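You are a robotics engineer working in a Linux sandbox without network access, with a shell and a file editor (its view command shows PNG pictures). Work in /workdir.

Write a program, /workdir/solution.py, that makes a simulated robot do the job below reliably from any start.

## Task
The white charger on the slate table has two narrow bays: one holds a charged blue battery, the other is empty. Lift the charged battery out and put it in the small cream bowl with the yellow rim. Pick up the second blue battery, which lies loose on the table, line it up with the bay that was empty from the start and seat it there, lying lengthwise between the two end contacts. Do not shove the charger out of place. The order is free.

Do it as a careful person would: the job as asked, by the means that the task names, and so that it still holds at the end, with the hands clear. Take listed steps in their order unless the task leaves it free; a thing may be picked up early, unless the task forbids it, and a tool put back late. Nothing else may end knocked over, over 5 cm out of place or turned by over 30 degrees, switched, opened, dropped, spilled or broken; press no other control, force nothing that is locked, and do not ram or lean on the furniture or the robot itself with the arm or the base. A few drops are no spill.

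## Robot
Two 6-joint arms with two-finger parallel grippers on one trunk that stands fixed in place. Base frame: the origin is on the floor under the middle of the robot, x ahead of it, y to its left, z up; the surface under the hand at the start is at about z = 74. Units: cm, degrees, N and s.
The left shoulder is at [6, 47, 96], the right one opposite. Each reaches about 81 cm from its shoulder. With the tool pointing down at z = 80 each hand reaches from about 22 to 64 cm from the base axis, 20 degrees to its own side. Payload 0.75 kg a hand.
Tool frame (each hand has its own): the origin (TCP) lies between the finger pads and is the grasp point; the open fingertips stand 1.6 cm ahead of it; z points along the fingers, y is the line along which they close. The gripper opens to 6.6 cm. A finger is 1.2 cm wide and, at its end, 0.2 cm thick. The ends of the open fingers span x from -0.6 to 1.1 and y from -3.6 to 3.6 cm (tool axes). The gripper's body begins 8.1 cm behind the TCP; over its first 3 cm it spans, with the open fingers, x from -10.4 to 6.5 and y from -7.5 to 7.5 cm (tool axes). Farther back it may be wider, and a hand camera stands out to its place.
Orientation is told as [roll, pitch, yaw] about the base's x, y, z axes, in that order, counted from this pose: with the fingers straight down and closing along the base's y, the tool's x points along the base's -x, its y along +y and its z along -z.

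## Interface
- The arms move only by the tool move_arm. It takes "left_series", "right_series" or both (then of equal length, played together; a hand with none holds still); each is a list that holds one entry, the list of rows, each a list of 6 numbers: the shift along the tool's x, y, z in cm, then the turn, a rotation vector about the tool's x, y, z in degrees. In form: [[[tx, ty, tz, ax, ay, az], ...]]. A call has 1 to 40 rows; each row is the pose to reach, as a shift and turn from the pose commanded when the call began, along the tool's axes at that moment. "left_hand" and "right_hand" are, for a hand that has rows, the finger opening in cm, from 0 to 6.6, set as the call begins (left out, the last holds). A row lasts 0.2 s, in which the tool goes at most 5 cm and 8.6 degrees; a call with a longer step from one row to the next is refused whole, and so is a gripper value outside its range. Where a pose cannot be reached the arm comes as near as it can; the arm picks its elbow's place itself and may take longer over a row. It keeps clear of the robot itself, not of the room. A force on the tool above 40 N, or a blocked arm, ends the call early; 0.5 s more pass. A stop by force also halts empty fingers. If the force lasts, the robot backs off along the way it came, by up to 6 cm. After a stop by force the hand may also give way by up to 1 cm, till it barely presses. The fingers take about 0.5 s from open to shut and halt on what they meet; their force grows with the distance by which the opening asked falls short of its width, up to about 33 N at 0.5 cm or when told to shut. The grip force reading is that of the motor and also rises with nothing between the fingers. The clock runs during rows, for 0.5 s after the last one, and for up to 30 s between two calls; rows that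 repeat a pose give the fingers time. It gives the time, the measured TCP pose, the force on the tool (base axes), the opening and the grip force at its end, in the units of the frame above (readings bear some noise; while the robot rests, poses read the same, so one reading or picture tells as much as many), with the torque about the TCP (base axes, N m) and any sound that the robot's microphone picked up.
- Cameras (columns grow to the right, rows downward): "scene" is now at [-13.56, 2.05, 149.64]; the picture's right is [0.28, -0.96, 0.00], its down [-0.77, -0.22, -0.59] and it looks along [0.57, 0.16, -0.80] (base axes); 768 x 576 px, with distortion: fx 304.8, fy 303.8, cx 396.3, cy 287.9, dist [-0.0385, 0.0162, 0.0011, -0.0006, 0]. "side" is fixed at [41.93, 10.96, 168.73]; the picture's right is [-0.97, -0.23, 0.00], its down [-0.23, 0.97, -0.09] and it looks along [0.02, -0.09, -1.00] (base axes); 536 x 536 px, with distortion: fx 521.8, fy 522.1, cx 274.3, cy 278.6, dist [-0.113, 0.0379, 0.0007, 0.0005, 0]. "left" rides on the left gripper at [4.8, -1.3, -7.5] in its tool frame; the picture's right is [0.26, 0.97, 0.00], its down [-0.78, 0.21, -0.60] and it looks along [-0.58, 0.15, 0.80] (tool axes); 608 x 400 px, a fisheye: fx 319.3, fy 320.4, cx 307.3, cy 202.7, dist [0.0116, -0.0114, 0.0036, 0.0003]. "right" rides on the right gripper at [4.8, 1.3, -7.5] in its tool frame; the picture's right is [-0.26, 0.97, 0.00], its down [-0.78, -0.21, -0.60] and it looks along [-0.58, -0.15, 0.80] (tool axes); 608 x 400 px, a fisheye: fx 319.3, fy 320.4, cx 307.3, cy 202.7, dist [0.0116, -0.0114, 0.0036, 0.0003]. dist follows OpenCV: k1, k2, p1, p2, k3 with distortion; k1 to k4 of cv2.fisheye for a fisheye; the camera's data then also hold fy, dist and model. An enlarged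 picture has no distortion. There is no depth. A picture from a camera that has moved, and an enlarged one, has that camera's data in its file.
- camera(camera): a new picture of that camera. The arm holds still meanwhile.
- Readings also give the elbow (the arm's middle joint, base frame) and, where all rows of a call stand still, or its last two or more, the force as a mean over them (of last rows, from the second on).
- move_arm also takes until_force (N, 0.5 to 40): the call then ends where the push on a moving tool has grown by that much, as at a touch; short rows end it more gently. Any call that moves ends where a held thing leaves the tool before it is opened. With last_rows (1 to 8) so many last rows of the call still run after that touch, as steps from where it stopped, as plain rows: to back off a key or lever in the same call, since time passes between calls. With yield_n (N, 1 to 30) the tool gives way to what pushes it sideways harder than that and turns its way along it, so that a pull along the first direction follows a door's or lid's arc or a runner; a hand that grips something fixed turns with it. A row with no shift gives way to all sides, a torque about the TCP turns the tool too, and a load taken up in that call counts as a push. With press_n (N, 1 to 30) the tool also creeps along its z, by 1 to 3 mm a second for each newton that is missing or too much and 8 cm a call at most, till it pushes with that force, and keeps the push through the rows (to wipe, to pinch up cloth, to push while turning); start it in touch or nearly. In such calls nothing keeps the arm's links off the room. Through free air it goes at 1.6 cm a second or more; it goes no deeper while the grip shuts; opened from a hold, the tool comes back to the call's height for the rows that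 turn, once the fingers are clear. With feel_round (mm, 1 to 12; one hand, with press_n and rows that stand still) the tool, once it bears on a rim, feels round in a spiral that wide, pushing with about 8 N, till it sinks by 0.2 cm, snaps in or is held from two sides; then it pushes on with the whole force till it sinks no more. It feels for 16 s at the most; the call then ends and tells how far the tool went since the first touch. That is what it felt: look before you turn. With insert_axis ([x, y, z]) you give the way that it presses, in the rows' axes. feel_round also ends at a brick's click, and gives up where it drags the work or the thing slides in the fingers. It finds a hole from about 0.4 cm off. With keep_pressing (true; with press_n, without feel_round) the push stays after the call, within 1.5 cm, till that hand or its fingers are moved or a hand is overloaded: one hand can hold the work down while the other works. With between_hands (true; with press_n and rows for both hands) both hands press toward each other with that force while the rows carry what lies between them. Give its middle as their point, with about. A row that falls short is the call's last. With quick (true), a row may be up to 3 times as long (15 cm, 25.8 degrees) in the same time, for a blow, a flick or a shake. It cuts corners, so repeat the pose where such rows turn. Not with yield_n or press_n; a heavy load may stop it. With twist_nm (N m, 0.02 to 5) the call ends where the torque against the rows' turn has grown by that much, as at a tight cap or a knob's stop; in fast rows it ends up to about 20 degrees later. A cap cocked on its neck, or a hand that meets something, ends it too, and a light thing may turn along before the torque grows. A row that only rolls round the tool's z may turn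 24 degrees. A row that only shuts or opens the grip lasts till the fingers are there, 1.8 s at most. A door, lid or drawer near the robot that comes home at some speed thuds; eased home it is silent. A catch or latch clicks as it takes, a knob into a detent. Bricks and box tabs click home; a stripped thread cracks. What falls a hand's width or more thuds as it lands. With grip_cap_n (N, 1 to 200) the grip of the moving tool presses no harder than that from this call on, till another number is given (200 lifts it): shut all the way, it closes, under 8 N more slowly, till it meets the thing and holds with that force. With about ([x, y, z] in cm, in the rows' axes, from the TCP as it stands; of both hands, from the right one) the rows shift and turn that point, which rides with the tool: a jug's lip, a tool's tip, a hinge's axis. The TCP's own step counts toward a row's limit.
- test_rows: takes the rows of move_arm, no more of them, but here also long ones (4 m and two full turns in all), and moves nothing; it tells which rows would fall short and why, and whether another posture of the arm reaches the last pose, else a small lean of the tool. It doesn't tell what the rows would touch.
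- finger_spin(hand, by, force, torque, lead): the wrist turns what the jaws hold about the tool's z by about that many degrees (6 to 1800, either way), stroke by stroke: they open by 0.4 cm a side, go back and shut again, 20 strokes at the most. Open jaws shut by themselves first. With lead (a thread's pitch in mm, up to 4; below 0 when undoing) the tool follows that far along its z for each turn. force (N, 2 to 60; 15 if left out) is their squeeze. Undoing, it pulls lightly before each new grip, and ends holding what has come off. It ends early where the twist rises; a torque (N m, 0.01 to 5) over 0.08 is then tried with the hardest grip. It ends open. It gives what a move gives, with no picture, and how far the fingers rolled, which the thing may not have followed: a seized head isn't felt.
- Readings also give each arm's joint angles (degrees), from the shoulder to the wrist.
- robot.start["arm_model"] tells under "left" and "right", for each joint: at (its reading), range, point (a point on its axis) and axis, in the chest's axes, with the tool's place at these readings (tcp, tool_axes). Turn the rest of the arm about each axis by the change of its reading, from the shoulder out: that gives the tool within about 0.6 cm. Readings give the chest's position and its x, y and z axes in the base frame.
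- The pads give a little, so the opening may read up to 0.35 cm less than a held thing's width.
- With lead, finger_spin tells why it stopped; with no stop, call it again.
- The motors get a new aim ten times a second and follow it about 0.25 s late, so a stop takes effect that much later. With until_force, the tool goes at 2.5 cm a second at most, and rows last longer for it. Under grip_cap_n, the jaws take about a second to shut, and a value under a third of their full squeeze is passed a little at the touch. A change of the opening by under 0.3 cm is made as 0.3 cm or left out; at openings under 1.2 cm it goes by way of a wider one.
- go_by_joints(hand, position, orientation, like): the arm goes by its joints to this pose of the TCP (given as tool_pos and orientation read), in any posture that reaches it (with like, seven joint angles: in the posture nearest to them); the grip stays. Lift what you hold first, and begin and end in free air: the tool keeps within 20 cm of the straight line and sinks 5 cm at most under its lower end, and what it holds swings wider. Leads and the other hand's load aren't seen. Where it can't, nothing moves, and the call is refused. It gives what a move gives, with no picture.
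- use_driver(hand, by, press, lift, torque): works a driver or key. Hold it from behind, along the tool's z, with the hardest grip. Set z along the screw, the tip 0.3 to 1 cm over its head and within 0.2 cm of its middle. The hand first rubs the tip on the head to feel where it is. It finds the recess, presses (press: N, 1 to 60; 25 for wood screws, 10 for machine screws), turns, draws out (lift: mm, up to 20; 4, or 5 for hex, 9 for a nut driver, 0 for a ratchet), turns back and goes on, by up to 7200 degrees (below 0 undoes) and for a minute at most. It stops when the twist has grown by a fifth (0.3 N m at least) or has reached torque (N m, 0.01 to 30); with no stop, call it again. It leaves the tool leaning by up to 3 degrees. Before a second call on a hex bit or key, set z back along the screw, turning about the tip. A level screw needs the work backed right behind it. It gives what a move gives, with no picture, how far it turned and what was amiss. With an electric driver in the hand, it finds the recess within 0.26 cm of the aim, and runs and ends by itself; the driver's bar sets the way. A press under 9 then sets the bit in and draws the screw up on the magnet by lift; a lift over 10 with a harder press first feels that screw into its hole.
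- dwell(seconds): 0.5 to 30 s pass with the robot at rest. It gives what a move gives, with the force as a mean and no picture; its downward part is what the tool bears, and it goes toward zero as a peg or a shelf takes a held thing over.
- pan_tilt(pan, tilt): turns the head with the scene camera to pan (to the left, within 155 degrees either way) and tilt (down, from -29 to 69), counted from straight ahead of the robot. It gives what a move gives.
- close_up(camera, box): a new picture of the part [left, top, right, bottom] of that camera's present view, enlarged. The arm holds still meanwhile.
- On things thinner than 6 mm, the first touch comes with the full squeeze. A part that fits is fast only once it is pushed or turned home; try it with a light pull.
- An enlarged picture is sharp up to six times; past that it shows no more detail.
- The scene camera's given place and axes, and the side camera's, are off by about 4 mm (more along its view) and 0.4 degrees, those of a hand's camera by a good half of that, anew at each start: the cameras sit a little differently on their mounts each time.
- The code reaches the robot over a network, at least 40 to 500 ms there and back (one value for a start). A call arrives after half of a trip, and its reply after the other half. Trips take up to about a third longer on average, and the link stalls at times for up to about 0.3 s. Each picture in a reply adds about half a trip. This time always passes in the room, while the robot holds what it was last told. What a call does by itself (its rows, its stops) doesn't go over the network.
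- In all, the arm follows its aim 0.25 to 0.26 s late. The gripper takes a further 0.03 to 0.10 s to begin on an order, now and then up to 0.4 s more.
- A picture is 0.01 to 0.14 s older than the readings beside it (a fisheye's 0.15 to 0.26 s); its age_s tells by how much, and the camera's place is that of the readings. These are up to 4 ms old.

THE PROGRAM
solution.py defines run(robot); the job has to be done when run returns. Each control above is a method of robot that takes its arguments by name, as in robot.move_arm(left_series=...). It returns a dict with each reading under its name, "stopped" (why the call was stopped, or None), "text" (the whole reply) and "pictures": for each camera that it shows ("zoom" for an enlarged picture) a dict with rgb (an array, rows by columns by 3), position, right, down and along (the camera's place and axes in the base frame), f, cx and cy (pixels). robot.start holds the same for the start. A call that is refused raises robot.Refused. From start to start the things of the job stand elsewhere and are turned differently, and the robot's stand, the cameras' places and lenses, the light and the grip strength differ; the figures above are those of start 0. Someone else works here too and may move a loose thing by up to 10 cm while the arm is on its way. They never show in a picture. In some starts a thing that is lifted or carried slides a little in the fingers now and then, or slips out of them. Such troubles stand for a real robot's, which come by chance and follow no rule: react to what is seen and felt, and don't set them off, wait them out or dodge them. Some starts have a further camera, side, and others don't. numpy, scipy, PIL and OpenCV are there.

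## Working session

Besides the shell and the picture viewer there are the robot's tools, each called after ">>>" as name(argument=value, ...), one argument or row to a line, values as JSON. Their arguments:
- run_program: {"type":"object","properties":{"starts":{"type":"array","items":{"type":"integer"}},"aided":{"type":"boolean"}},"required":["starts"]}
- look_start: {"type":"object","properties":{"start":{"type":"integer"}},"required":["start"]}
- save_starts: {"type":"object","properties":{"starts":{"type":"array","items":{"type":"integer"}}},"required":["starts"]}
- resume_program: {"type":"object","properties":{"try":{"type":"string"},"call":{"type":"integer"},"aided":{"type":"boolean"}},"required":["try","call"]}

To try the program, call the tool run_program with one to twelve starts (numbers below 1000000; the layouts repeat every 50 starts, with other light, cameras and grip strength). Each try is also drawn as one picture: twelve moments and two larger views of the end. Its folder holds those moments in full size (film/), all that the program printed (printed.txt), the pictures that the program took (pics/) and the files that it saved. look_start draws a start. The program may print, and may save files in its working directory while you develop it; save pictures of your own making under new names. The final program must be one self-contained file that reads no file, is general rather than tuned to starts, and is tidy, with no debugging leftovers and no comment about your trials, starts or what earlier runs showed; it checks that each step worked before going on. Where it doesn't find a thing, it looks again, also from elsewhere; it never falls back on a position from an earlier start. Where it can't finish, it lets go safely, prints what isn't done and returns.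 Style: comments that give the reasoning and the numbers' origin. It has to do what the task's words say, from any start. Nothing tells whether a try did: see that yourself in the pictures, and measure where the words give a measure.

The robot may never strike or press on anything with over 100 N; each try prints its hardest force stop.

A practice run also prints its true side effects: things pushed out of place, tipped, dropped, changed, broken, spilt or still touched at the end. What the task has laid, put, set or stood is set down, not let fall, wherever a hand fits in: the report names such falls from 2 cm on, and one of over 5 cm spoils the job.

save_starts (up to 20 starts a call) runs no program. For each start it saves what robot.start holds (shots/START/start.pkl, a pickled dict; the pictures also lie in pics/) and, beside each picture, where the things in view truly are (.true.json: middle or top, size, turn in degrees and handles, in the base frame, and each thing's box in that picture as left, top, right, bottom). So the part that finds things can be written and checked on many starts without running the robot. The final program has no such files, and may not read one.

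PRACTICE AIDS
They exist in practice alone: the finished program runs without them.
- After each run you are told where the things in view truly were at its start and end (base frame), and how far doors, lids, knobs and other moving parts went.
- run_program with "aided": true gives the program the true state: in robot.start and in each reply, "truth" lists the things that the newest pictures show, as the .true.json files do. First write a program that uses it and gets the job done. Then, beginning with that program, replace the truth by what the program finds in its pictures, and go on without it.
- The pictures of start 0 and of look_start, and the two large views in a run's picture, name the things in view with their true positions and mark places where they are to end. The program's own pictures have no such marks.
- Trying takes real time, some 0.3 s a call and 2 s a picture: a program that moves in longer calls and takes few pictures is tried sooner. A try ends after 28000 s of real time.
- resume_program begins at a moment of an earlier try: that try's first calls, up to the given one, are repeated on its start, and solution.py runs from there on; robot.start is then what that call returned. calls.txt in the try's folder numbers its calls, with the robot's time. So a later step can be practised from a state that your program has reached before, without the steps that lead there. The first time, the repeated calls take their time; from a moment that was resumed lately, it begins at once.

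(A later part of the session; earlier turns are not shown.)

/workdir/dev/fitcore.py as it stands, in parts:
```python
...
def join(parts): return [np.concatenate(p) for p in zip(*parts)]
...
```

```bash
cd /workdir && awk '$1>=36 && $1<=61' runs/021_start101/dev.txt | cut -c1-200; echo ......; awk '$1>=100 && $1<=116' runs/021_start101/dev.txt | grep -v "fit#" | cut -c1-200; echo ....; awk '$1>=150 && $1<=172' runs/021_start101/dev.txt | grep -v "fit#" | cut -c1-200
```

```text
  36.8   travel left to [  36.00   36.00  104.00] err [-0.06  0.03  0.03 -0.02  0.02  0.14] q [ 18  -8 100   3  88  21] 
  36.8 PICK charged right [-0.98  0.00  0.17] pitch 10 roll 0 at [46.68 -7.59 76.63] h-0.1 t-0.1
  38.0   set_fingers right 1.9 -> 1.91 F 0.0 
  45.4   travel right to [45.75 -7.59 82.50] err [ 0.09  0.02  0.02  0.38 -0.19  0.19] q [48 43 67 -7 61 51] 
  45.4       truth [([46.2, -7.1, 76.7], -90.0, 9), ([39.6, -27.8, 74.7], 141.0, 0)] [('bowl', [35.8, 13.7]), ('rger', [44.6, -5.0])]
  45.4     fit#17 charger 68/69 [45.24 -5.44 76.03] h-0.4 t-0.0 moved [ 0.15  0.05  0.03  0.14  0.01 -0.22]
  45.4   correct right by [-0.15 -0.05 -0.03 -0.14 -0.01  0.22] off [-0.30  0.22 -0.03 -0.75  2.88 -0.12] shift [ 0.91 -0.25  0.01] 
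  45.4     fit#17 cell 80/84 [46.68 -7.58 76.63] h0.6 t-0.1 moved [ 0.00  0.01  0.00  0.00 -0.01  0.74]
  45.4     fit#17 cell 80/84 [46.68 -7.58 76.63] h0.6 t-0.1 moved [ 0.00  0.01  0.00  0.00 -0.01  0.74]
  45.4       truth [([46.2, -7.1, 76.7], -90.0, 9), ([39.6, -27.8, 74.7], 141.0, 0)] [('bowl', [35.8, 13.7]), ('rger', [44.6, -5.0])]
  45.4     bowl#18 [ 36.00  13.50  74.00] h0.0 t0.0
  49.4   move right err [ 0.11  0.02  0.17  0.14 -0.14  0.08] 
  49.4       truth [([46.2, -7.1, 76.7], -90.0, 9), ([39.6, -27.8, 74.7], 141.0, 0)] [('bowl', [35.8, 13.7]), ('rger', [44.6, -5.0])]
  49.4     fit#20 charger 58/60 [45.10 -5.51 76.02] h-0.2 t-0.0 moved [ 0.01 -0.02  0.02 -0.14  0.04 -0.07]
  49.4     fit#20 cell 76/86 [46.70 -7.60 76.63] h0.4 t-0.1 moved [ 0.02 -0.02  0.00 -0.00 -0.00 -0.19]
  49.4     fit#20 cell 76/86 [46.70 -7.60 76.63] h0.4 t-0.1 moved [ 0.02 -0.02  0.00 -0.00 -0.00 -0.19]
  52.0   move right err [ 0.02  0.06  0.07  0.09 -0.10 -0.02] 
  52.0       truth [([46.2, -7.1, 76.7], -90.0, 9), ([39.6, -27.8, 74.7], 141.0, 0)] [('bowl', [35.8, 13.7]), ('rger', [44.6, -5.0])]
  52.0     fit#22 charger 49/49 [45.03 -5.49 76.03] h-0.2 t-0.1 moved [-0.05  0.01  0.03 -0.08  0.10 -0.01]
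  52.0     fit#22 cell 74/84 [46.67 -7.58 76.63] h0.4 t-0.1 moved [-0.03  0.02  0.00  0.00 -0.01 -0.02]
  52.0     fit#22 cell 74/84 [46.67 -7.58 76.63] h0.4 t-0.1 moved [-0.03  0.02  0.00  0.00 -0.01 -0.02]
  54.8   inch right S err [-0.05 -0.00  0.00  0.11 -0.09  0.03] dz 0.18 F [-8.60 -8.20  4.80] 
  54.8       truth [([46.2, -7.1, 76.7], -90.0, 9), ([39.6, -27.8, 74.7], 141.0, 0)] [('bowl', [35.8, 13.7]), ('rger', [44.6, -5.0])]
  54.8     fit#24 charger 47/47 [45.00 -5.50 75.99] h-0.2 t-0.0 moved [-0.08 -0.01 -0.01  0.21  0.03 -0.03]
  54.8     fit#24 cell 67/84 [46.62 -7.59 76.63] h0.1 t-0.0 moved [-0.06 -0.00  0.00 -0.00 -0.02 -0.36]
  54.8     fit#24 cell 67/84 [46.62 -7.59 76.63] h0.1 t-0.0 moved [-0.06 -0.00  0.00 -0.00 -0.02 -0.36]
  56.5   set_fingers right 0 -> 1.28 F 33.1 
  59.0 STOPPED stopped in row 8 (right hand): the held thing left the tool; the commanded pose is now the measured one
  59.0 LET_GO charged right
  60.1   set_fingers right 2.23 -> 2.2 F 0.1 
  60.1 TROUBLE Trouble('the right arm was stopped: stopped in row 8 (right hand): the held thing left the tool; the commanded pose is now the measured one')
  60.1 SURVEY
......
 101.0   travel right to [45.08 -7.72 82.44] err [ 0.23  0.11  0.17  0.55 -0.34 -0.19] q [ 50  40  73 -12  55  56] 
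 101.0       truth [([46.0, -7.2, 76.7], -90.0, 9), ([39.6, -27.8, 74.7], 141.0, 0)] [('bowl', [35.8, 13.7]), ('rger', [44.7, -4.9])]
 101.0   correct right by [-0.13 -0.07 -0.10 -0.21  0.06  0.09] off [-0.29  0.24 -0.02 -0.76  2.84 -0.07] shift [ 0.89 -0.28  0.01] 
 101.0       truth [([46.0, -7.2, 76.7], -90.0, 9), ([39.6, -27.8, 74.7], 141.0, 0)] [('bowl', [35.8, 13.7]), ('rger', [44.7, -4.9])]
 101.0     bowl#40 [ 36.00  13.50  74.00] h0.0 t0.0
 105.2   move right err [ 0.20  0.16  0.21  0.51 -0.41 -0.12] 
 105.2       truth [([46.0, -7.2, 76.7], -90.0, 9), ([39.6, -27.8, 74.7], 141.0, 0)] [('bowl', [35.8, 13.7]), ('rger', [44.7, -4.9])]
 107.8   move right err [ 0.03  0.01  0.07 -0.04 -0.07  0.25] 
 107.8       truth [([46.0, -7.2, 76.7], -90.0, 9), ([39.6, -27.8, 74.7], 141.0, 0)] [('bowl', [35.8, 13.7]), ('rger', [44.7, -4.9])]
 110.8   inch right S err [-0.10 -0.13  0.00 -0.37  0.28  0.28] dz 0.18 F [-10.10  -9.80   5.30] 
 110.8       truth [([46.0, -7.2, 76.7], -90.0, 9), ([39.6, -27.8, 74.7], 141.0, 0)] [('bowl', [35.8, 13.7]), ('rger', [44.7, -4.9])]
 112.4   set_fingers right 0 -> 1.28 F 33.4 
 114.8 STOPPED stopped in row 8 (right hand): the held thing left the tool; the commanded pose is now the measured one
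 114.8 LET_GO charged right
 115.9   set_fingers right 2.23 -> 2.2 F 0.0 
 115.9 TROUBLE Trouble('the right arm was stopped: stopped in row 8 (right hand): the held thing left the tool; the commanded pose is now the measured one')
 115.9 SURVEY
....
 156.0   travel right to [44.75 -7.59 82.30] err [-0.06 -0.05 -0.12 -0.28  0.29  0.09] q [ 53  38  77 -20  52  66] 
 156.0       truth [([46.2, -7.3, 76.7], -93.0, 68), ([39.6, -27.8, 74.7], 141.0, 0)] [('bowl', [35.8, 13.7]), ('rger', [44.6, -5.1])]
 156.0   correct right by [-0.01 -0.17 -0.04 -0.32 -0.11  0.03] off [-0.28  0.26 -0.01 -0.87  2.74 -0.10] shift [ 0.90 -0.29 -0.01] 
 156.0       truth [([46.2, -7.3, 76.7], -93.0, 68), ([39.6, -27.8, 74.7], 141.0, 0)] [('bowl', [35.8, 13.7]), ('rger', [44.6, -5.1])]
 156.0     bowl#62 [ 36.00  13.50  74.00] h0.0 t0.0
 159.9   move right err [-0.03  0.09  0.03  0.02  0.06  0.02] 
 159.9       truth [([46.2, -7.3, 76.7], -93.0, 68), ([39.6, -27.8, 74.7], 141.0, 0)] [('bowl', [35.8, 13.7]), ('rger', [44.6, -5.1])]
 162.3   move right err [-0.03 -0.01 -0.01  0.05  0.07 -0.25] 
 162.3       truth [([46.2, -7.3, 76.7], -93.0, 68), ([39.6, -27.8, 74.7], 141.0, 0)] [('bowl', [35.8, 13.7]), ('rger', [44.6, -5.1])]
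 165.0   inch right S err [-0.09 -0.05  0.00 -0.03  0.15 -0.21] dz 0.16 F [-6.80 -8.60  7.20] 
 165.0       truth [([46.2, -7.3, 76.7], -93.0, 68), ([39.6, -27.8, 74.7], 141.0, 0)] [('bowl', [35.8, 13.7]), ('rger', [44.6, -5.1])]
 166.5   set_fingers right 0 -> 1.22 F 33.0 
 169.2   inch right SW err [-0.03 -0.01 -0.00  0.13 -0.05 -0.29] dz -0.00 F [ 8.60  9.10 -8.30] 
 169.2       truth [([46.2, -7.3, 78.9], -91.0, 72), ([39.6, -27.8, 74.7], 141.0, 0)] [('bowl', [35.8, 13.7]), ('rger', [44.6, -4.9])]
 169.2   check_hold held [ 0.06 -0.05  0.05] axis [-0.94 -0.02  0.33] open 1.22 
 169.2 LAY_DOWN charged right
 169.2       truth [([46.2, -7.3, 78.9], -91.0, 72), ([39.6, -27.8, 74.7], 141.0, 0)] [('bowl', [35.8, 13.7]), ('rger', [44.6, -4.9])]
 169.2     bowl#72 [ 36.00  13.50  74.00] h0.0 t0.0
```

```bash
cd /workdir && awk '$1>=205 && $1<=345' runs/021_start104/dev.txt | cut -c1-200
```

```text
 205.0   move left err [ 0.13 -0.09  0.20 -0.32 -0.14  0.20] 
 205.0       truth [([34.0, 24.3, 75.2], 130.0, 9), ([30.1, 0.3, 74.7], -90.0, 7)] [('bowl', [34.0, 24.3]), ('rger', [49.7, 0.0])]
 205.0     fit#92 cell 90/98 [ 30.55   0.45  74.42] h-0.3 t0.4 moved [-0.29 -0.07  0.20  0.00  1.01 -0.01]
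 205.0     fit#92 cell 90/98 [ 30.55   0.45  74.42] h-0.3 t0.4 moved [-0.29 -0.07  0.20  0.00  1.01 -0.01]
 207.3   move left err [-0.10 -0.03 -0.02 -0.10  0.22  0.18] 
 207.3       truth [([34.0, 24.3, 75.2], 130.0, 9), ([30.1, 0.3, 74.7], -90.0, 7)] [('bowl', [34.0, 24.3]), ('rger', [49.7, 0.0])]
 207.3     fit#94 cell 85/98 [ 30.57   0.46  74.42] h-0.3 t0.6 moved [ 0.02  0.01 -0.00 -0.00 -0.20  0.02]
 207.3     fit#94 cell 85/98 [ 30.57   0.46  74.42] h-0.3 t0.6 moved [ 0.02  0.01 -0.00 -0.00 -0.20  0.02]
 210.2   inch left S err [-0.18 -0.00  0.00 -0.29  0.65  0.40] dz 0.06 F [-0.60  0.10  5.30] 
 210.2       truth [([34.0, 24.3, 75.2], 130.0, 9), ([30.1, 0.3, 74.7], -90.0, 7)] [('bowl', [34.0, 24.3]), ('rger', [49.7, 0.0])]
 210.2     fit#96 cell 78/98 [ 30.58   0.44  74.47] h-0.1 t0.3 moved [ 0.00 -0.02  0.04  0.00  0.30  0.11]
 210.2     fit#96 cell 78/98 [ 30.58   0.44  74.47] h-0.1 t0.3 moved [ 0.00 -0.02  0.04  0.00  0.30  0.11]
 211.5   set_fingers left 0 -> 1.29 F 33.2 
 214.2   inch left SW err [-0.12 -0.04 -0.00 -0.04  0.37  0.16] dz -0.00 F [ 2.60 -7.40 -9.20] 
 214.2       truth [([34.0, 24.3, 75.2], 130.0, 9), ([30.0, 0.3, 76.5], -90.0, 9)] [('bowl', [34.0, 24.3]), ('rger', [49.7, 0.0])]
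 214.2     fit#99 cell 64/84 [ 30.46   0.38  76.23] h0.0 t-0.3 moved [-0.04  0.01 -0.43  0.00  0.43  0.11]
 214.2     fit#99 cell 64/84 [ 30.46   0.38  76.23] h0.0 t-0.4 moved [ 0.70  0.00 -0.43  0.00 -5.50  0.10]
 214.2   check_hold held [ 0.25  0.01  0.10] axis [-0.87 -0.00  0.50] open 1.29 
 214.2 SEAT loose left
 217.7   travel left to [ 39.73   2.08  79.63] err [-0.05 -0.10  0.33  0.03  0.12  0.13] q [ 61  39  84 -33  43  88] 
 222.2   travel left to [ 51.38   2.08  79.63] err [-0.20  0.16 -0.22  0.32  0.21  0.02] q [ 50  52  61 -24  47  68] 
 222.2       truth [([34.0, 24.3, 75.2], 130.0, 9), ([50.7, 2.2, 79.4], -90.0, 13)] [('bowl', [34.0, 24.3]), ('rger', [49.7, 0.0])]
 222.2     fit#102 charger 177/178 [49.69 -0.09 76.04] h-0.0 t0.1 moved [ 0.02  0.04  0.04  0.04 -0.08 -0.05]
 222.2   correct right by [-0.02 -0.04 -0.04 -0.04  0.08  0.05] off [-0.52 -0.24  0.04  3.30 -3.33 -0.32] shift [-0.89 -0.93 -0.05] 
 222.2       truth [([34.0, 24.3, 75.2], 130.0, 9), ([50.7, 2.2, 79.4], -90.0, 14)] [('bowl', [34.0, 24.3]), ('rger', [49.7, 0.0])]
 222.2     fit#103 charger 56/57 [ 49.86   0.16  75.90] h-0.2 t-0.2 moved [ 0.19  0.29 -0.10  0.52  0.18 -0.21]
 222.2     fit#103 cell 64/84 [ 51.02   2.22  79.19] h0.1 t-0.1 moved [ 0.01 -0.00 -0.00  0.00 -0.11  0.07]
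 222.2     fit#103 cell 64/84 [ 51.02   2.22  79.19] h0.1 t-0.1 moved [ 0.01 -0.00 -0.00  0.00 -0.11  0.07]
 222.2   check_hold held [ 0.24  0.01  0.11] axis [-0.87 -0.00  0.50] open 1.29 
 222.2     fit#102 cell2 105/154 [ 50.73   2.17  79.36] h0.5 t-1.4 moved [-0.29 -0.05  0.17 -0.00  1.29  0.44]
 222.2   watch in bay frame [-0.49  0.10  2.64] h0.5 t-1.4 held [ 0.41 -0.06 -0.18] [-0.85  0.01  0.52] 
 225.2   move left err [-0.05 -0.04 -0.06 -0.04  0.36  0.22] 
 225.2       truth [([34.0, 24.3, 75.2], 130.0, 9), ([51.4, 1.8, 78.8], -90.0, 15)] [('bowl', [34.0, 24.3]), ('rger', [49.7, 0.0])]
 225.2     fit#105 charger 175/176 [49.65 -0.14 76.00] h0.0 t-0.0 moved [-0.02 -0.00 -0.00 -0.03  0.02  0.00]
 225.2   correct right by [ 0.02  0.00  0.00  0.03 -0.02 -0.00] off [-0.53 -0.24  0.04  3.33 -3.36 -0.35] shift [-0.89 -0.93 -0.05] 
 225.2       truth [([34.0, 24.3, 75.2], 130.0, 9), ([51.4, 1.8, 78.8], -90.0, 15)] [('bowl', [34.0, 24.3]), ('rger', [49.7, 0.0])]
 225.2     fit#106 charger 51/55 [ 49.83   0.12  75.96] h-0.3 t-0.3 moved [ 0.16  0.26 -0.04  0.55  0.28 -0.31]
 225.2     fit#106 cell 69/85 [ 51.66   1.82  78.71] h-0.5 t1.4 moved [ 0.27  0.06 -0.14  0.01 -1.05 -0.69]
 225.2     fit#106 cell 69/85 [ 51.66   1.82  78.71] h-0.5 t1.4 moved [ 0.27  0.06 -0.14  0.01 -1.05 -0.69]
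 225.2   check_hold held [ 0.25  0.01  0.08] axis [-0.86 -0.01  0.50] open 1.29 
 225.2     fit#105 cell2 96/161 [ 51.66   1.83  78.71] h-0.3 t1.7 moved [ 0.00  0.00  0.00 -0.01 -0.24  0.18]
 225.2   watch in bay frame [ 0.44 -0.24  2.00] h-0.3 t1.7 held [ 0.25  0.02  0.08] [-0.87 -0.00  0.50] 
 227.8   inch left W err [-0.10 -0.03  0.00 -0.11  0.07  0.15] dz 0.75 F [ 1.10 -1.40 -2.90] 
 229.4   inch left W err [-0.02  0.05  0.00  0.13 -0.28  0.04] dz 0.86 F [-3.50  3.90 -1.90] 
 229.4       truth [([34.0, 24.3, 75.2], 130.0, 9), ([51.1, 1.9, 78.6], -90.0, 14)] [('bowl', [34.0, 24.3]), ('rger', [49.7, 0.0])]
 229.4     fit#109 charger 177/177 [49.68 -0.15 76.00] h0.0 t0.0 moved [ 0.01 -0.02  0.00  0.02 -0.01  0.02]
 229.4   correct right by [-0.01  0.02 -0.00 -0.02  0.01 -0.02] off [-0.51 -0.24  0.04  3.30 -3.35 -0.30] shift [-0.89 -0.91 -0.05] 
 229.4       truth [([34.0, 24.3, 75.2], 130.0, 9), ([51.1, 1.9, 78.6], -90.0, 14)] [('bowl', [34.0, 24.3]), ('rger', [49.7, 0.0])]
 229.4     fit#110 charger 50/55 [ 49.88   0.15  75.92] h-0.2 t-0.2 moved [ 0.21  0.28 -0.08  0.43  0.18 -0.19]
 229.4     fit#110 cell 64/85 [ 51.37   1.93  78.45] h-0.1 t0.8 moved [ 0.02 -0.00 -0.02  0.00 -0.03 -0.14]
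 229.4     fit#110 cell 64/85 [ 51.37   1.93  78.45] h-0.1 t0.8 moved [ 0.02 -0.00 -0.02  0.00 -0.03 -0.14]
 229.4   check_hold held [ 0.24  0.02  0.10] axis [-0.87 -0.01  0.50] open 1.29 
 229.4     fit#109 cell2 88/159 [ 51.35   1.93  78.47] h-0.0 t0.8 moved [-0.02 -0.00  0.02 -0.00  0.04  0.08]
 229.4   watch in bay frame [ 0.13 -0.14  1.75] h-0.0 t0.8 held [ 0.25  0.01  0.08] [-0.87 -0.00  0.50] 
 232.1   inch left S err [ 0.09  0.02  0.00  0.03 -0.51  0.14] dz 0.35 F [-14.50  17.30   5.30] 
 232.1       truth [([34.0, 24.3, 75.2], 130.0, 9), ([51.0, 2.1, 77.5], -88.0, 17)] [('bowl', [34.0, 24.3]), ('rger', [49.7, 0.0])]
 232.1     fit#112 charger 176/177 [49.66 -0.13 76.02] h0.0 t-0.1 moved [-0.01  0.01  0.02 -0.03  0.05 -0.00]
 232.1   correct right by [ 0.01 -0.01 -0.02  0.03 -0.05  0.00] off [-0.52 -0.22  0.05  3.33 -3.42 -0.36] shift [-0.91 -0.93 -0.06] 
 232.1       truth [([34.0, 24.3, 75.2], 130.0, 9), ([51.0, 2.1, 77.5], -88.0, 17)] [('bowl', [34.0, 24.3]), ('rger', [49.7, 0.0])]
 232.1     fit#113 charger 53/54 [ 49.88   0.15  75.90] h-0.1 t-0.2 moved [ 0.21  0.28 -0.10  0.53  0.15 -0.14]
 232.1     fit#113 cell 56/91 [ 51.34   2.23  77.32] h2.2 t-8.2 moved [ 0.08  0.08 -0.01 -0.04  8.54  2.00]
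 232.1     fit#113 cell 56/91 [ 51.34   2.23  77.32] h2.1 t-8.3 moved [ 0.07  0.08 -0.01  0.55 -3.27  2.90]
 232.1   check_hold held [ 0.19  0.10  0.11] axis [-0.78  0.04  0.62] open 1.29 
 232.1     fit#112 cell2 94/160 [ 51.31   2.22  77.21] h2.2 t-11.9 moved [-0.02 -0.01 -0.11 -0.14  3.74 -0.01]
 232.1   watch in bay frame [ 0.10  0.15  0.49] h2.1 t-11.9 held [ 0.26  0.10  0.20] [-0.74  0.05  0.67] 
 233.9   set_fingers left 2.23 -> 2.26 F 0.0 
 237.3   inch left SW err [ 0.05 -0.05  0.44 -0.41 -0.27  0.19] dz 0.44 F [ 11.00 -12.70  -6.40] 
 237.3 SURVEY
 243.2   travel left to [  36.00   36.00  104.00] err [ 0.07 -0.08  0.25 -0.08  0.03  0.10] q [18 -7 98  4 89 20] 
 248.8   travel right to [ 36.00 -36.00 104.00] err [-0.02 -0.00 -0.02 -0.23  0.07 -0.20] q [22 -4 96 -4 92 22] 
 248.8       truth [([34.0, 24.3, 75.2], 130.0, 9), ([50.9, 2.0, 77.3], -87.0, 17)] [('bowl', [34.0, 24.3])]
 248.8     fit#118 charger 204/206 [49.99 -0.08 75.63] h0.0 t0.7 moved [ 0.39 -0.08 -0.37  0.05 -0.74  0.03]
 248.8     fit#118 charger 130/206 [42.29 -0.04 75.61] h179.5 t0.3 moved [ 0.39 -0.04 -0.39 -0.64  0.31 -0.54]
 248.8     fit#118 charger 44/170 [48.74 -2.27 76.04] h-44.4 t2.4 moved [-0.06 -0.27  0.04  1.95 -5.11 -2.34]
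 248.8     fit#118 charger 31/170 [ 43.00   2.43  76.22] h138.7 t-1.3 moved [-0.07 -0.73  0.22 -0.38 -1.43  0.72]
 248.8     fit#118 charger 34/170 [ 49.33   0.84  76.25] h44.7 t-1.3 moved [ 0.13 -0.76  0.25 -2.13 -0.16  2.74]
 248.8     fit#118 charger 27/170 [43.21 -2.63 76.01] h-140.0 t-0.7 moved [-0.27  0.92  0.01  0.53 -0.48 -1.99]
 248.8     fit#118 charger 131/206 [42.29 -0.04 75.60] h179.5 t0.3 moved [ 0.29 -0.04 -0.40 -0.64  0.33 -0.53]
 248.8     fit#118 charger 204/206 [50.00 -0.08 75.63] h0.0 t0.7 moved [ 0.30 -0.08 -0.37  0.05 -0.75  0.03]
 248.8     bowl#118 [ 33.75  24.25  74.00] h0.0 t0.0
 255.4   travel left to [ 51.83  13.86  90.88] err [ 0.17  0.10  0.00  0.05  0.00  0.18] q [ 24  34  72  37  63 -77] 
 255.4       truth [([34.0, 24.3, 75.2], 130.0, 9), ([50.9, 2.0, 77.3], -87.0, 17)] [('bowl', [34.0, 24.3]), ('rger', [49.7, 0.0])]
 255.4     fit#120 charger 196/197 [49.68 -0.07 76.00] h-0.0 t-0.1 moved [ 0.00  0.01  0.00 -0.05  0.11 -0.04]
 255.4   correct left by [-0.00 -0.01 -0.00  0.05 -0.11  0.04] off [ 0.75  0.06  0.02 -3.59  0.05 -1.08] shift [-0.23 -0.80 -0.01] 
 261.6   travel right to [ 51.63 -13.73  90.96] err [-0.02 -0.12 -0.02 -0.28 -0.27 -0.01] q [ 27  37  68  29  67 -75] 
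 261.6       truth [([34.0, 24.3, 75.2], 130.0, 9), ([50.9, 2.0, 77.3], -87.0, 17)] [('bowl', [34.0, 24.3]), ('rger', [49.7, 0.0])]
 261.6     fit#122 charger 184/197 [49.71 -0.15 76.02] h0.0 t0.0 moved [ 0.03 -0.08  0.02  0.03 -0.00  0.02]
 261.6   correct right by [-0.03  0.08 -0.02 -0.03  0.00 -0.02] off [-0.47 -0.22  0.05  3.30 -3.46 -0.29] shift [-0.93 -0.88 -0.06] 
 261.6     cells#120 ['[ 51.05   1.45  76.91] h16.0 t0.0 L0.98']
 261.6     fit#122 cell2 136/181 [ 50.94   1.93  77.26] h1.2 t-15.2 moved [-0.17  0.03 -0.05  0.23  0.67  0.90]
 261.6     fit#122 cell2 69/176 [ 52.38   1.88  76.92] h177.3 t14.1 moved [ 0.01 -0.03 -0.07 -0.72 -0.37 -2.81]
 261.6     cells#122 ['[ 51.36   2.43  76.91] h-20.0 t0.0 L0.98']
 261.6     fit#122 cell2 59/161 [ 51.04   2.42  76.89] h-17.8 t-1.5 moved [-0.31  0.25 -0.23  0.51  1.39  2.16]
 261.6     fit#122 cell2 60/187 [ 52.42   1.69  77.07] h161.0 t0.5 moved [-0.15 -0.03 -0.04  0.17  0.47  1.00]
 261.6     cells#118 ['[ 34.14  24.15  74.72] h-140.0 t0.0 L0.61', '[ 53.50   2.03  74.71] h0.0 t0.0 L0.50']
 261.6   survey charger [49.68 -0.08 76.00] h0.0 t0.0 bowl [ 33.75  24.25  74.00] h0.0 t0.0 charged [ 33.82  23.99  75.22] h-140.0 t0.0 loose [ 50.94   1.93  77.26] h1.2 t-15.2 missing set() (1.7s)
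 261.6 CARRY loose
 261.6   plan cost 3.7 left grip axis [-0.87  0.00  0.50] pitch 30 roll -15 
 261.6   plan cost 7.1 left grip axis [-0.87  0.00  0.50] pitch 30 roll -15 
 261.6       truth [([34.0, 24.3, 75.2], 130.0, 9), ([50.9, 2.0, 77.3], -87.0, 17)] [('bowl', [34.0, 24.3]), ('rger', [49.7, 0.0])]
 261.6     fit#123 charger 184/198 [49.59 -0.16 75.97] h0.0 t-0.1 moved [-0.09 -0.08 -0.03 -0.05  0.09  0.00]
 261.6   correct right by [ 0.09  0.08  0.03  0.05 -0.09 -0.00] off [-0.46 -0.22  0.04  3.33 -3.54 -0.33] shift [-0.89 -0.84 -0.06] 
 261.6 PICK loose left [-0.87  0.00  0.50] pitch 30 roll -15 at [ 50.94   1.93  77.26] h1.2 t-15.2
 267.1   set_fingers left 1.9 -> 1.87 F 0.0 
 274.2   travel left to [ 49.57   3.20  82.63] err [ 0.09 -0.00 -0.04  0.10  0.08  0.20] q [ 44  46  62   1  51  54] 
 274.2       truth [([34.0, 24.3, 75.2], 130.0, 9), ([50.9, 2.0, 77.3], -87.0, 17)] [('bowl', [34.0, 24.3]), ('rger', [49.7, 0.0])]
 274.2     fit#126 charger 78/80 [ 49.74   0.07  75.95] h-0.1 t0.1 moved [ 0.06  0.14 -0.05  0.61 -0.10 -0.09]
 274.2   correct left by [-0.06 -0.14  0.05 -0.61  0.10  0.09] off [ 0.73  0.07  0.03 -3.03 -0.33 -1.19] shift [-0.27 -0.68 -0.02] 
 274.2     fit#126 cell 85/94 [ 50.94   1.94  77.26] h1.1 t-15.2 moved [-0.00  0.00 -0.00 -0.04  0.02 -0.13]
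 274.2     fit#126 cell 85/94 [ 50.94   1.94  77.26] h1.1 t-15.2 moved [-0.00  0.00 -0.00 -0.04  0.02 -0.13]
 274.2       truth [([34.0, 24.3, 75.2], 130.0, 9), ([50.9, 2.0, 77.3], -87.0, 17)] [('bowl', [34.0, 24.3]), ('rger', [49.7, 0.0])]
 274.2     bowl#127 [ 33.75  24.25  74.00] h0.0 t0.0
 278.0   move left err [ 0.08  0.17 -0.07  0.48  0.07 -0.19] 
 278.0       truth [([34.0, 24.3, 75.2], 130.0, 9), ([50.9, 2.0, 77.3], -87.0, 17)] [('bowl', [34.0, 24.3]), ('rger', [49.7, 0.0])]
 278.0     fit#129 charger 51/53 [49.75 -0.09 75.98] h-0.1 t0.1 moved [ 0.07 -0.01 -0.02 -0.18 -0.07 -0.15]
 278.0     fit#129 cell 74/90 [ 51.03   1.94  77.23] h1.1 t-15.2 moved [ 0.09 -0.00 -0.03 -0.00 -0.01 -0.01]
 278.0     fit#129 cell 74/90 [ 51.03   1.94  77.23] h1.1 t-15.2 moved [-0.15 -0.01  0.04 -0.00 -0.01 -0.01]
 280.2   move left err [-0.04  0.06 -0.07 -0.04  0.31  0.32] 
 280.2       truth [([34.0, 24.3, 75.2], 130.0, 9), ([50.9, 2.0, 77.3], -87.0, 17)] [('bowl', [34.0, 24.3]), ('rger', [49.7, 0.0])]
 280.2     fit#131 charger 57/57 [49.74 -0.06 75.98] h-0.1 t-0.1 moved [ 0.06  0.02 -0.02 -0.09  0.07 -0.12]
 280.2     fit#131 cell 73/81 [ 51.02   1.99  77.23] h1.8 t-15.1 moved [-0.01  0.05 -0.00  0.19 -0.01  0.69]
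 280.2     fit#131 cell 73/81 [ 51.02   1.99  77.23] h1.8 t-15.1 moved [-0.01  0.05 -0.00  0.19 -0.01  0.69]
 282.9   inch left S err [-0.13  0.06  0.00  0.07  0.56 -0.36] dz -0.15 F [-8.20  7.50  4.10] 
 282.9       truth [([34.0, 24.3, 75.2], 130.0, 9), ([51.0, 2.2, 77.3], -85.0, 17)] [('bowl', [34.0, 24.3]), ('rger', [49.7, 0.3])]
 282.9     fit#133 charger 74/74 [ 49.77   0.19  75.98] h0.1 t-0.1 moved [ 0.09  0.27 -0.02 -0.33  0.10  0.12]
 282.9   correct left by [-0.09 -0.27  0.02  0.33 -0.10 -0.12] off [ 0.89  0.05 -0.00 -3.42 -0.11 -1.00] shift [-0.28 -0.95 -0.01] 
 282.9     fit#133 cell 78/92 [ 50.99   1.86  77.24] h3.0 t-15.1 moved [-0.03 -0.13  0.00  0.29 -0.01  1.05]
 282.9     fit#133 cell 78/92 [ 50.99   1.86  77.24] h3.0 t-15.1 moved [-0.03 -0.13  0.00  0.29 -0.01  1.05]
 285.5   inch left SW err [-0.01 -0.07  0.26  0.11  0.35 -0.17] dz 0.26 F [ 0.90 -2.00 -7.70] 
 287.3   inch left S err [-0.06  0.07  0.00  0.51  0.58 -0.05] dz 0.10 F [-4.80  4.70  3.70] 
 287.3       truth [([34.0, 24.3, 75.2], 130.0, 9), ([51.0, 2.1, 77.3], -86.0, 17)] [('bowl', [34.0, 24.3]), ('rger', [49.7, 0.3])]
 287.3     fit#136 charger 70/70 [49.68 -0.07 76.01] h-0.1 t0.0 moved [ 0.00  0.01  0.01  0.05 -0.02 -0.09]
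 287.3   correct left by [-0.00 -0.01 -0.01 -0.05  0.02  0.09] off [ 0.89  0.05  0.00 -3.40 -0.14 -0.92] shift [-0.28 -0.95 -0.01] 
 287.3     fit#136 cell 76/93 [ 51.06   1.73  77.21] h6.4 t-15.0 moved [ 0.07 -0.13 -0.02  0.87 -0.00  3.21]
 287.3     fit#136 cell 76/93 [ 51.06   1.73  77.21] h6.4 t-15.0 moved [ 0.07 -0.13 -0.02  0.87 -0.00  3.21]
 290.9   inch left SW err [ 0.06 -0.19  0.40 -1.51  0.84  0.07] dz 0.40 F [ 1.10 -1.20 -6.80] 
 292.4   inch left W err [-0.01  0.04  0.00 -0.85  1.13  0.08] dz 1.12 F [ 6.10 -6.50 -1.30] 
 294.4   inch left S err [-0.06  0.06  0.00 -0.60  1.24  0.07] dz 0.96 F [-8.60  8.40  8.90] 
 294.4       truth [([34.0, 24.3, 75.2], 130.0, 9), ([51.1, 2.5, 76.7], -88.0, 10)] [('bowl', [34.0, 24.3]), ('rger', [49.7, 0.3])]
 294.4     fit#140 charger 69/69 [49.69 -0.08 75.99] h-0.0 t-0.0 moved [ 0.01 -0.01 -0.01  0.04  0.04 -0.07]
 294.4   correct left by [-0.01  0.01  0.01 -0.04 -0.04  0.07] off [ 0.89  0.05  0.01 -3.44 -0.19 -0.82] shift [-0.31 -0.93 -0.01] 
 294.4     fit#140 cell 48/84 [ 51.31   2.15  77.15] h2.2 t-15.1 moved [ 0.25  0.41 -0.07 -1.07 -0.01 -3.94]
 294.4     fit#140 cell 47/84 [ 51.31   2.15  77.15] h2.2 t-15.1 moved [ 0.54 -0.06 -0.14  0.24 -0.00  0.87]
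 298.2   inch left SW err [-0.19  0.07 -0.44  1.82 -0.20  0.04] dz -0.44 F [ 2.10 -3.70  3.20] 
 299.8   inch left S err [-0.09 -0.02  0.00  1.58 -0.43  0.02] dz 0.21 F [-16.90  15.40   4.30] 
 299.8       truth [([34.0, 24.3, 75.2], 130.0, 9), ([51.2, 2.4, 76.7], -89.0, 45)] [('bowl', [34.0, 24.3]), ('rger', [49.7, 0.3])]
 299.8     fit#143 charger 53/53 [49.68 -0.07 75.99] h0.2 t-0.1 moved [-0.01  0.00 -0.01  0.18  0.08  0.15]
 299.8     fit#143 cell 30/84 [ 51.48   2.13  77.10] h0.1 t-15.1 moved [ 0.17 -0.01 -0.05 -0.51 -0.00 -1.89]
 299.8     fit#143 cell 31/93 [ 51.19   2.13  77.18] h0.0 t-15.1 moved [ 0.60  0.01 -0.16 -0.53 -0.01 -1.98]
 301.2   set_fingers left 0 -> 1.21 F 33.2 
 303.6   inch left SW err [-0.17  0.16 -0.07  0.04  0.09  0.20] dz -0.07 F [-1.50  2.00 -7.90] 
 303.6       truth [([34.0, 24.3, 75.2], 130.0, 9), ([51.2, 2.5, 78.8], -87.0, 44)] [('bowl', [34.0, 24.3]), ('rger', [49.7, 0.2])]
 303.6     fit#146 charger 46/47 [49.68 -0.24 75.99] h0.3 t0.1 moved [ 0.00 -0.16 -0.01  0.09 -0.12  0.30]
 303.6     fit#146 cell 46/78 [ 51.46   2.09  78.85] h4.1 t-9.3 moved [ 0.26 -0.14 -0.47  0.69 -5.88  1.67]
 303.6     fit#146 cell 70/80 [ 51.16   2.08  78.77] h3.4 t-0.4 moved [ 0.06 -0.05 -0.17  0.17 -3.09 -1.68]
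 303.6   check_hold held [ 0.31 -0.02  0.24] axis [-0.96 -0.04  0.28] open 1.21 
 303.6 SEAT loose left
 308.7   travel left to [ 39.80   2.18  79.06] err [ 0.09  0.02  0.20 -0.37 -0.11  0.17] q [54 39 84 -7 40 70] 
 310.7   travel left to [ 39.81   2.23  79.71] err [ 0.09 -0.03  0.31 -0.21  0.01  0.25] q [52 37 86 -4 36 64] 
 314.7 STOPPED stopped in row 15 (left hand): the held thing left the tool; the commanded pose is now the measured one
 314.7 LET_GO loose left
 315.7   set_fingers left 2.23 -> 2.18 F 0.1 
 315.7 TROUBLE Trouble('the left arm was stopped: stopped in row 15 (left hand): the held thing left the tool; the commanded pose is now the measured one')
 315.7 SURVEY
 321.9   travel left to [  36.00   36.00  104.00] err [-0.17  0.11  0.53 -1.49 -1.93 -0.13] q [ 17  -9 100   4  87  18] 
 328.4   travel right to [ 36.00 -36.00 104.00] err [-0.14 -0.02  0.63  0.84 -1.36 -0.08] q [21 -6 97 -3 92 21] 
 329.2       truth [([34.0, 24.3, 75.2], 130.0, 9), ([51.1, 2.5, 76.7], -90.0, 40)] [('bowl', [34.0, 24.3])]
 329.2     fit#155 charger 204/206 [ 50.02   0.04  75.65] h0.4 t0.7 moved [ 0.42  0.04 -0.35  0.33 -0.71  0.39]
 329.2     fit#155 charger 137/206 [42.26 -0.01 75.68] h-179.5 t0.0 moved [ 0.36 -0.01 -0.32  0.18  0.04  0.46]
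 329.2     fit#155 charger 44/170 [48.75 -2.26 76.12] h-43.1 t2.2 moved [-0.05 -0.26  0.12  2.03 -4.88 -0.97]
 329.2     fit#155 charger 31/170 [ 43.14   2.60  76.22] h140.4 t0.0 moved [ 0.06 -0.55  0.22 -0.17  0.20  2.38]
 329.2     fit#155 charger 25/170 [ 49.30   1.26  76.01] h41.8 t-0.5 moved [ 0.10 -0.34  0.01  0.00  0.67 -0.22]
 329.2     fit#155 charger 29/170 [43.19 -2.57 76.00] h-140.1 t-1.2 moved [-0.28  0.98  0.00  0.99 -0.72 -2.09]
 329.2     fit#155 charger 137/206 [42.26 -0.01 75.67] h-179.5 t0.0 moved [ 0.26 -0.01 -0.33  0.19  0.04  0.47]
 329.2     fit#155 charger 204/206 [ 50.02   0.04  75.64] h0.4 t0.7 moved [ 0.32  0.04 -0.36  0.33 -0.72  0.39]
 329.2     bowl#155 [ 33.75  24.25  74.00] h0.0 t0.0
 335.4   travel left to [ 48.13  13.85  90.88] err [ 0.05  0.01  0.07  0.02  0.19 -0.00] q [ 27  23  90  36  48 -64] 
 335.4       truth [([34.0, 24.3, 75.2], 130.0, 9), ([51.1, 2.5, 76.7], -90.0, 40)] [('bowl', [34.0, 24.3]), ('rger', [49.7, 0.2])]
 335.4     fit#157 charger 184/200 [49.72 -0.24 76.14] h0.7 t0.0 moved [ 0.00 -0.27  0.14 -0.06 -0.02  0.30]
 335.4   correct left by [-0.00  0.27 -0.14  0.06  0.02 -0.30] off [ 0.77  0.12  0.04 -3.33 -0.04 -1.29] shift [-0.22 -0.75 -0.05] 
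 341.6   travel right to [ 51.75 -13.60  90.96] err [ 0.02  0.00 -0.02 -0.18 -0.09  0.04] q [ 26  37  66  29  68 -75] 
 341.6       truth [([34.0, 24.3, 75.2], 130.0, 9), ([51.1, 2.5, 76.7], -90.0, 40)] [('bowl', [34.0, 24.3]), ('rger', [49.7, 0.2])]
 341.6     fit#159 charger 197/198 [ 49.78   0.12  76.02] h0.4 t0.1 moved [ 0.06  0.08  0.02  0.09 -0.09 -0.00]
 341.6   correct right by [-0.06 -0.08 -0.02 -0.09  0.09  0.00] off [-0.47 -0.23  0.04  3.25 -3.43 -0.26] shift [-0.90 -0.86 -0.05] 
 341.6     cells#157 ['[ 50.93   2.60  76.91] h-4.0 t0.0 L0.97']
 341.6     fit#159 cell2 106/124 [ 51.13   2.40  76.63] h0.2 t-0.1 moved [ 0.13  0.00 -0.09  0.01  0.11  4.20]
 341.6     fit#159 cell2 87/140 [ 52.43   2.40  76.62] h179.9 t-0.1 moved [ 0.14  0.09 -0.09 -0.00 -0.06  3.91]
 341.6     cells#159 ['[ 51.18   2.17  76.92] h0.0 t0.0 L1.00']
 341.6     fit#159 cell2 106/124 [ 51.13   2.40  76.63] h0.2 t-0.1 moved [-0.06 -0.03 -0.09  0.00  0.11  0.22]
 341.6     fit#159 cell2 90/155 [ 52.43   2.43  76.66] h-178.8 t-1.3 moved [-0.06  0.01 -0.06  0.00 -1.29  1.21]
 341.6     cells#155 ['[ 53.03   2.49  74.72] h0.0 t0.0 L0.91', '[ 34.14  24.15  74.72] h-140.0 t0.0 L0.62']
 341.6   survey charger [ 49.72   0.04  76.00] h0.4 t0.0 bowl [ 33.75  24.25  74.00] h0.0 t0.0 charged [ 33.82  23.99  75.22] h-140.0 t0.0 loose [ 51.13   2.40  76.63] h0.2 t-0.1 missing set() (1.7s)
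```

```bash
cd /workdir && sed -n 22,32p runs/021_start101/calls.txt | cut -c1-420; cat > dev/grips.py <<'EOF'
import sys,re,glob
for run in sys.argv[1:]:
    T=open(run+'/dev.txt').read().splitlines(); cur=None; out=[]
    for l in T:
        if ' PICK ' in l:
            m=re.search(r'PICK (\w+) (\w+) .* pitch (\d+) roll (\S+) at \[([^\]]*)\]',l)
            if not m: cur=None; continue
            cur=dict(t=l[:6],n=m[1][:3],arm=m[2][0],p=m[3],r=m[4],bay=float(m[5].split()[2])>76,held=[],end='',dz=None,op=None)
        elif cur is None: continue
        elif ' inch ' in l and ' S ' in l and cur['op'] is None: cur['dz']=re.search(r'dz (\S+)',l)[1]
        elif 'set_fingers' in l and ' 0 -> ' in l: cur['op']=l.split('-> ')[1].split()[0]; cur['t0']=float(l[:6]); out.append(cur)
        elif 'check_hold' in l:
            h=re.search(r'held \[([^\]]*)\]',l)[1].split(); cur['held'].append(f"({h[0]},{h[2]}|{l.split()[-1]})")
        elif 'STOPPED' in l or 'DROP' in l: cur['end']+=f" {'DROP' if 'DROP' in l else 'SLIP' if 'left the' in l else 'STOP'}@{float(l[:6])-cur.get('t0',0):.0f}s"
    for c in out: print(run[5:],c['n'],c['arm'],'BAY' if c['bay'] else 'tab','p',c['p'],'r',c['r'],'dz',c['dz'],'op',c['op'],' '.join(c['held'][:3]),c['end'])
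EOF
python3 dev/grips.py runs/016* runs/018* runs/021* > /tmp/g.txt; grep BAY /tmp/g.txt; echo; grep -v BAY /tmp/g.txt | grep SLIP; grep -vc BAY /tmp/g.txt
```

```text
22 52.1 s camera
23 54.8 s move_arm
24 55.0 s camera
25 56.5 s move_arm
26 59.0 s move_arm
27 60.1 s move_arm
28 61.0 s go_by_joints
29 66.7 s move_arm
30 67.6 s go_by_joints
31 67.7 s close_up
32 74.5 s move_arm
021_start100 cha r BAY p 30 r 0 dz 0.24 op 1.29 (0.31,0.07|1.29) (0.30,0.09|1.29) 
021_start101 cha r BAY p 10 r 0 dz 0.18 op 1.28   SLIP@2s
021_start101 cha r BAY p 15 r 0 dz 0.18 op 1.28   SLIP@2s
021_start101 cha r BAY p 20 r 0 dz 0.16 op 1.22 (0.06,0.05|1.22) (0.06,0.06|1.22) 
021_start102 cha r BAY p 30 r 0 dz 0.19 op 1.27 (0.11,0.15|1.27) (0.11,0.16|1.27) 
021_start103 cha r BAY p 10 r 0 dz 0.19 op 1.26 (0.01,-0.02|1.26) (-0.10,0.17|1.26) 
021_start104 cha r BAY p 30 r 2 dz 0.21 op 1.29 (0.28,0.14|1.29) (0.25,0.20|1.29) 
021_start104 loo l BAY p 30 r -15 dz 0.21 op 1.21 (0.31,0.24|1.21)  SLIP@14s
021_start105 cha r BAY p 10 r 0 dz 0.19 op 1.28 (-0.05,-0.02|1.28) (-0.11,0.08|1.28) 
021_start106 cha r BAY p 10 r 0 dz 0.24 op 1.27 (0.11,-0.02|1.27) (0.11,-0.02|1.27) 
021_start107 cha r BAY p 15 r 0 dz 0.22 op 1.27 (0.03,0.03|1.27) (0.02,0.04|1.27) 
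021_start108 cha r BAY p 10 r 0 dz 0.15 op 1.26 (0.10,-0.03|1.26) (0.10,-0.03|1.26) 
021_start109 cha r BAY p 25 r 0 dz 0.20 op 1.29 (0.26,0.08|1.29) (0.26,0.07|1.29) 
021_start110 cha r BAY p 20 r 0 dz 0.27 op 1.27 (0.28,0.07|1.27)  SLIP@10s
021_start111 cha r BAY p 15 r 0 dz 0.21 op 1.27 (0.14,0.30|1.25) (0.12,0.37|1.25) 

27
```

```bash
cd /workdir && grep -v BAY /tmp/g.txt; grep -h " PICK" runs/018_start36/dev.txt runs/016_start28/dev.txt | head -5; ls runs | tr '\n' ' '
```

```text
021_start100 cha l tab p 5 r 0 dz 0.01 op 1.29 (-0.05,-0.41|1.29) (-0.05,-0.40|1.29) 
021_start100 loo r tab p 10 r 0 dz -0.07 op 1.25 (-0.15,-0.40|1.25) (-0.13,-0.44|1.25) 
021_start100 loo l tab p 30 r 0 dz 0.00 op 1.25 (-0.01,-0.33|1.25) (-0.01,-0.34|1.25) (-0.01,-0.34|1.25) 
021_start101 cha l tab p 5 r 0 dz 1.05 op 1.26 (0.80,-0.39|1.26) (0.96,-0.73|1.26) 
021_start101 loo r tab p 20 r -10 dz 0.15 op 1.28 (-0.05,-0.21|1.28) (0.08,0.14|1.28) (0.09,0.12|1.28) 
021_start102 cha l tab p 5 r 0 dz -0.02 op 1.27 (-0.01,-0.47|1.27) (-0.02,-0.46|1.27) 
021_start102 loo r tab p 30 r 0 dz -0.08 op 1.24 (0.00,-0.37|1.24) (0.00,-0.35|1.24) (0.01,-0.35|1.24) 
021_start103 loo r tab p 10 r 0 dz 0.06 op 1.26 (-0.01,-0.38|1.26) (-0.01,-0.39|1.26) (-0.00,-0.40|1.26) 
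021_start104 cha l tab p 5 r 0 dz 0.25 op 1.29 (-0.00,-0.54|1.29) (0.00,-0.29|1.29) 
021_start104 loo r tab p 10 r 0 dz -0.05 op 1.25 (-0.09,-0.38|1.29) (-0.12,-0.33|1.29) 
021_start104 loo l tab p 30 r 0 dz 0.06 op 1.29 (0.25,0.10|1.29) (0.24,0.11|1.29) (0.25,0.08|1.29) 
021_start105 cha l tab p 5 r 0 dz 0.05 op 1.28 (0.01,-0.39|1.28) (0.04,-0.44|1.28) 
021_start105 loo r tab p 20 r -5 dz 0.06 op 1.25 (0.01,-0.25|1.25) (-0.02,-0.19|1.25) 
021_start105 loo r tab p 25 r 0 dz 0.04 op 1.25 (-0.01,-0.27|1.25) (-0.03,-0.23|1.25) (0.02,-0.31|1.25) 
021_start106 cha l tab p 5 r 0 dz -0.14 op 1.27 (-0.04,-0.58|1.27) (-0.03,-0.59|1.27) 
021_start106 loo r tab p 10 r 0 dz -0.09 op 1.25 (-0.08,-0.34|1.25) (-0.06,-0.41|1.25) 
021_start106 loo r tab p 20 r 0 dz -0.02 op 1.25 (0.02,-0.36|1.25) (0.01,-0.35|1.25) (0.02,-0.35|1.25) 
021_start107 cha l tab p 5 r 0 dz -0.11 op 1.27 (-0.09,-0.56|1.27) (-0.10,-0.55|1.27) 
021_start107 loo r tab p 20 r -5 dz 0.03 op 1.27 (0.05,-0.38|1.27) (0.06,-0.39|1.27) (0.06,-0.40|1.27) 
021_start108 cha l tab p 15 r 0 dz 0.05 op 1.26 (0.05,-0.31|1.26) (0.06,-0.31|1.26) 
021_start108 loo r tab p 15 r 0 dz -0.02 op 1.24 (-0.15,-0.40|1.24) (-0.14,-0.43|1.24) (-0.14,-0.44|1.24) 
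021_start109 cha l tab p 5 r 0 dz 0.01 op 1.29 (0.08,-0.47|1.29) (0.09,-0.49|1.29) 
021_start109 loo r tab p 30 r 0 dz 0.01 op 1.25 (0.08,-0.32|1.25) (0.05,-0.23|1.25) (0.08,-0.33|1.25) 
021_start110 cha l tab p 5 r -15 dz 0.54 op 1.27 (0.01,-0.26|1.27) (0.04,-0.31|1.27) 
021_start110 loo r tab p 30 r 5 dz 0.07 op 1.27 (0.12,-0.31|1.27) (0.10,-0.24|1.27) (0.10,-0.24|1.27) 
021_start111 cha l tab p 5 r 0 dz 0.02 op 1.26 (-0.17,-0.36|1.26) (-0.12,-0.45|1.26) 
021_start111 loo r tab p 20 r 0 dz 0.05 op 1.25 (-0.02,-0.33|1.25) (-0.00,-0.31|1.27) (-0.01,-0.30|1.27) 
  25.5 PICK loose right
  87.1 PICK charged right
 196.9 PICK loose left
  24.6 PICK loose right
  82.2 PICK charged right
003_start0 004_start3 005_start1 005_start9 006_start1 006_start9 007_start7 008_start7 009_start7 010_start7 011_start7 012_start0 012_start1 012_start2 012_start3 012_start4 012_start5 012_start6 012_start8 013_start0 014_start0 014_start13 014_start14 014_start17 014_start18 014_start2 014_start4 014_start8 015_start10 015_start11 015_start12 015_start15 015_start16 015_start19 015_start20 015_start21 015_start22 015_start23 015_start24 015_start9 016_start15 016_start16 016_start22 016_start25 016_start26 016_start27 016_start28 016_start29 016_start30 016_start31 016_start32 016_start33 017_start28 017_start33 018_start0 018_start14 018_start18 018_start2 018_start25 018_start34 018_start35 018_start36 018_start37 018_start38 018_start39 018_start4 019_start51 019_start53 019_start59 019_start86 020_start51 020_start52 020_start53 020_start59 020_start63 020_start86 021_start100 021_start101 021_start102 021_start103 021_start104 021_start105 021_start106 021_start107 021_start108 021_start109 021_start110 021_start111 
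```

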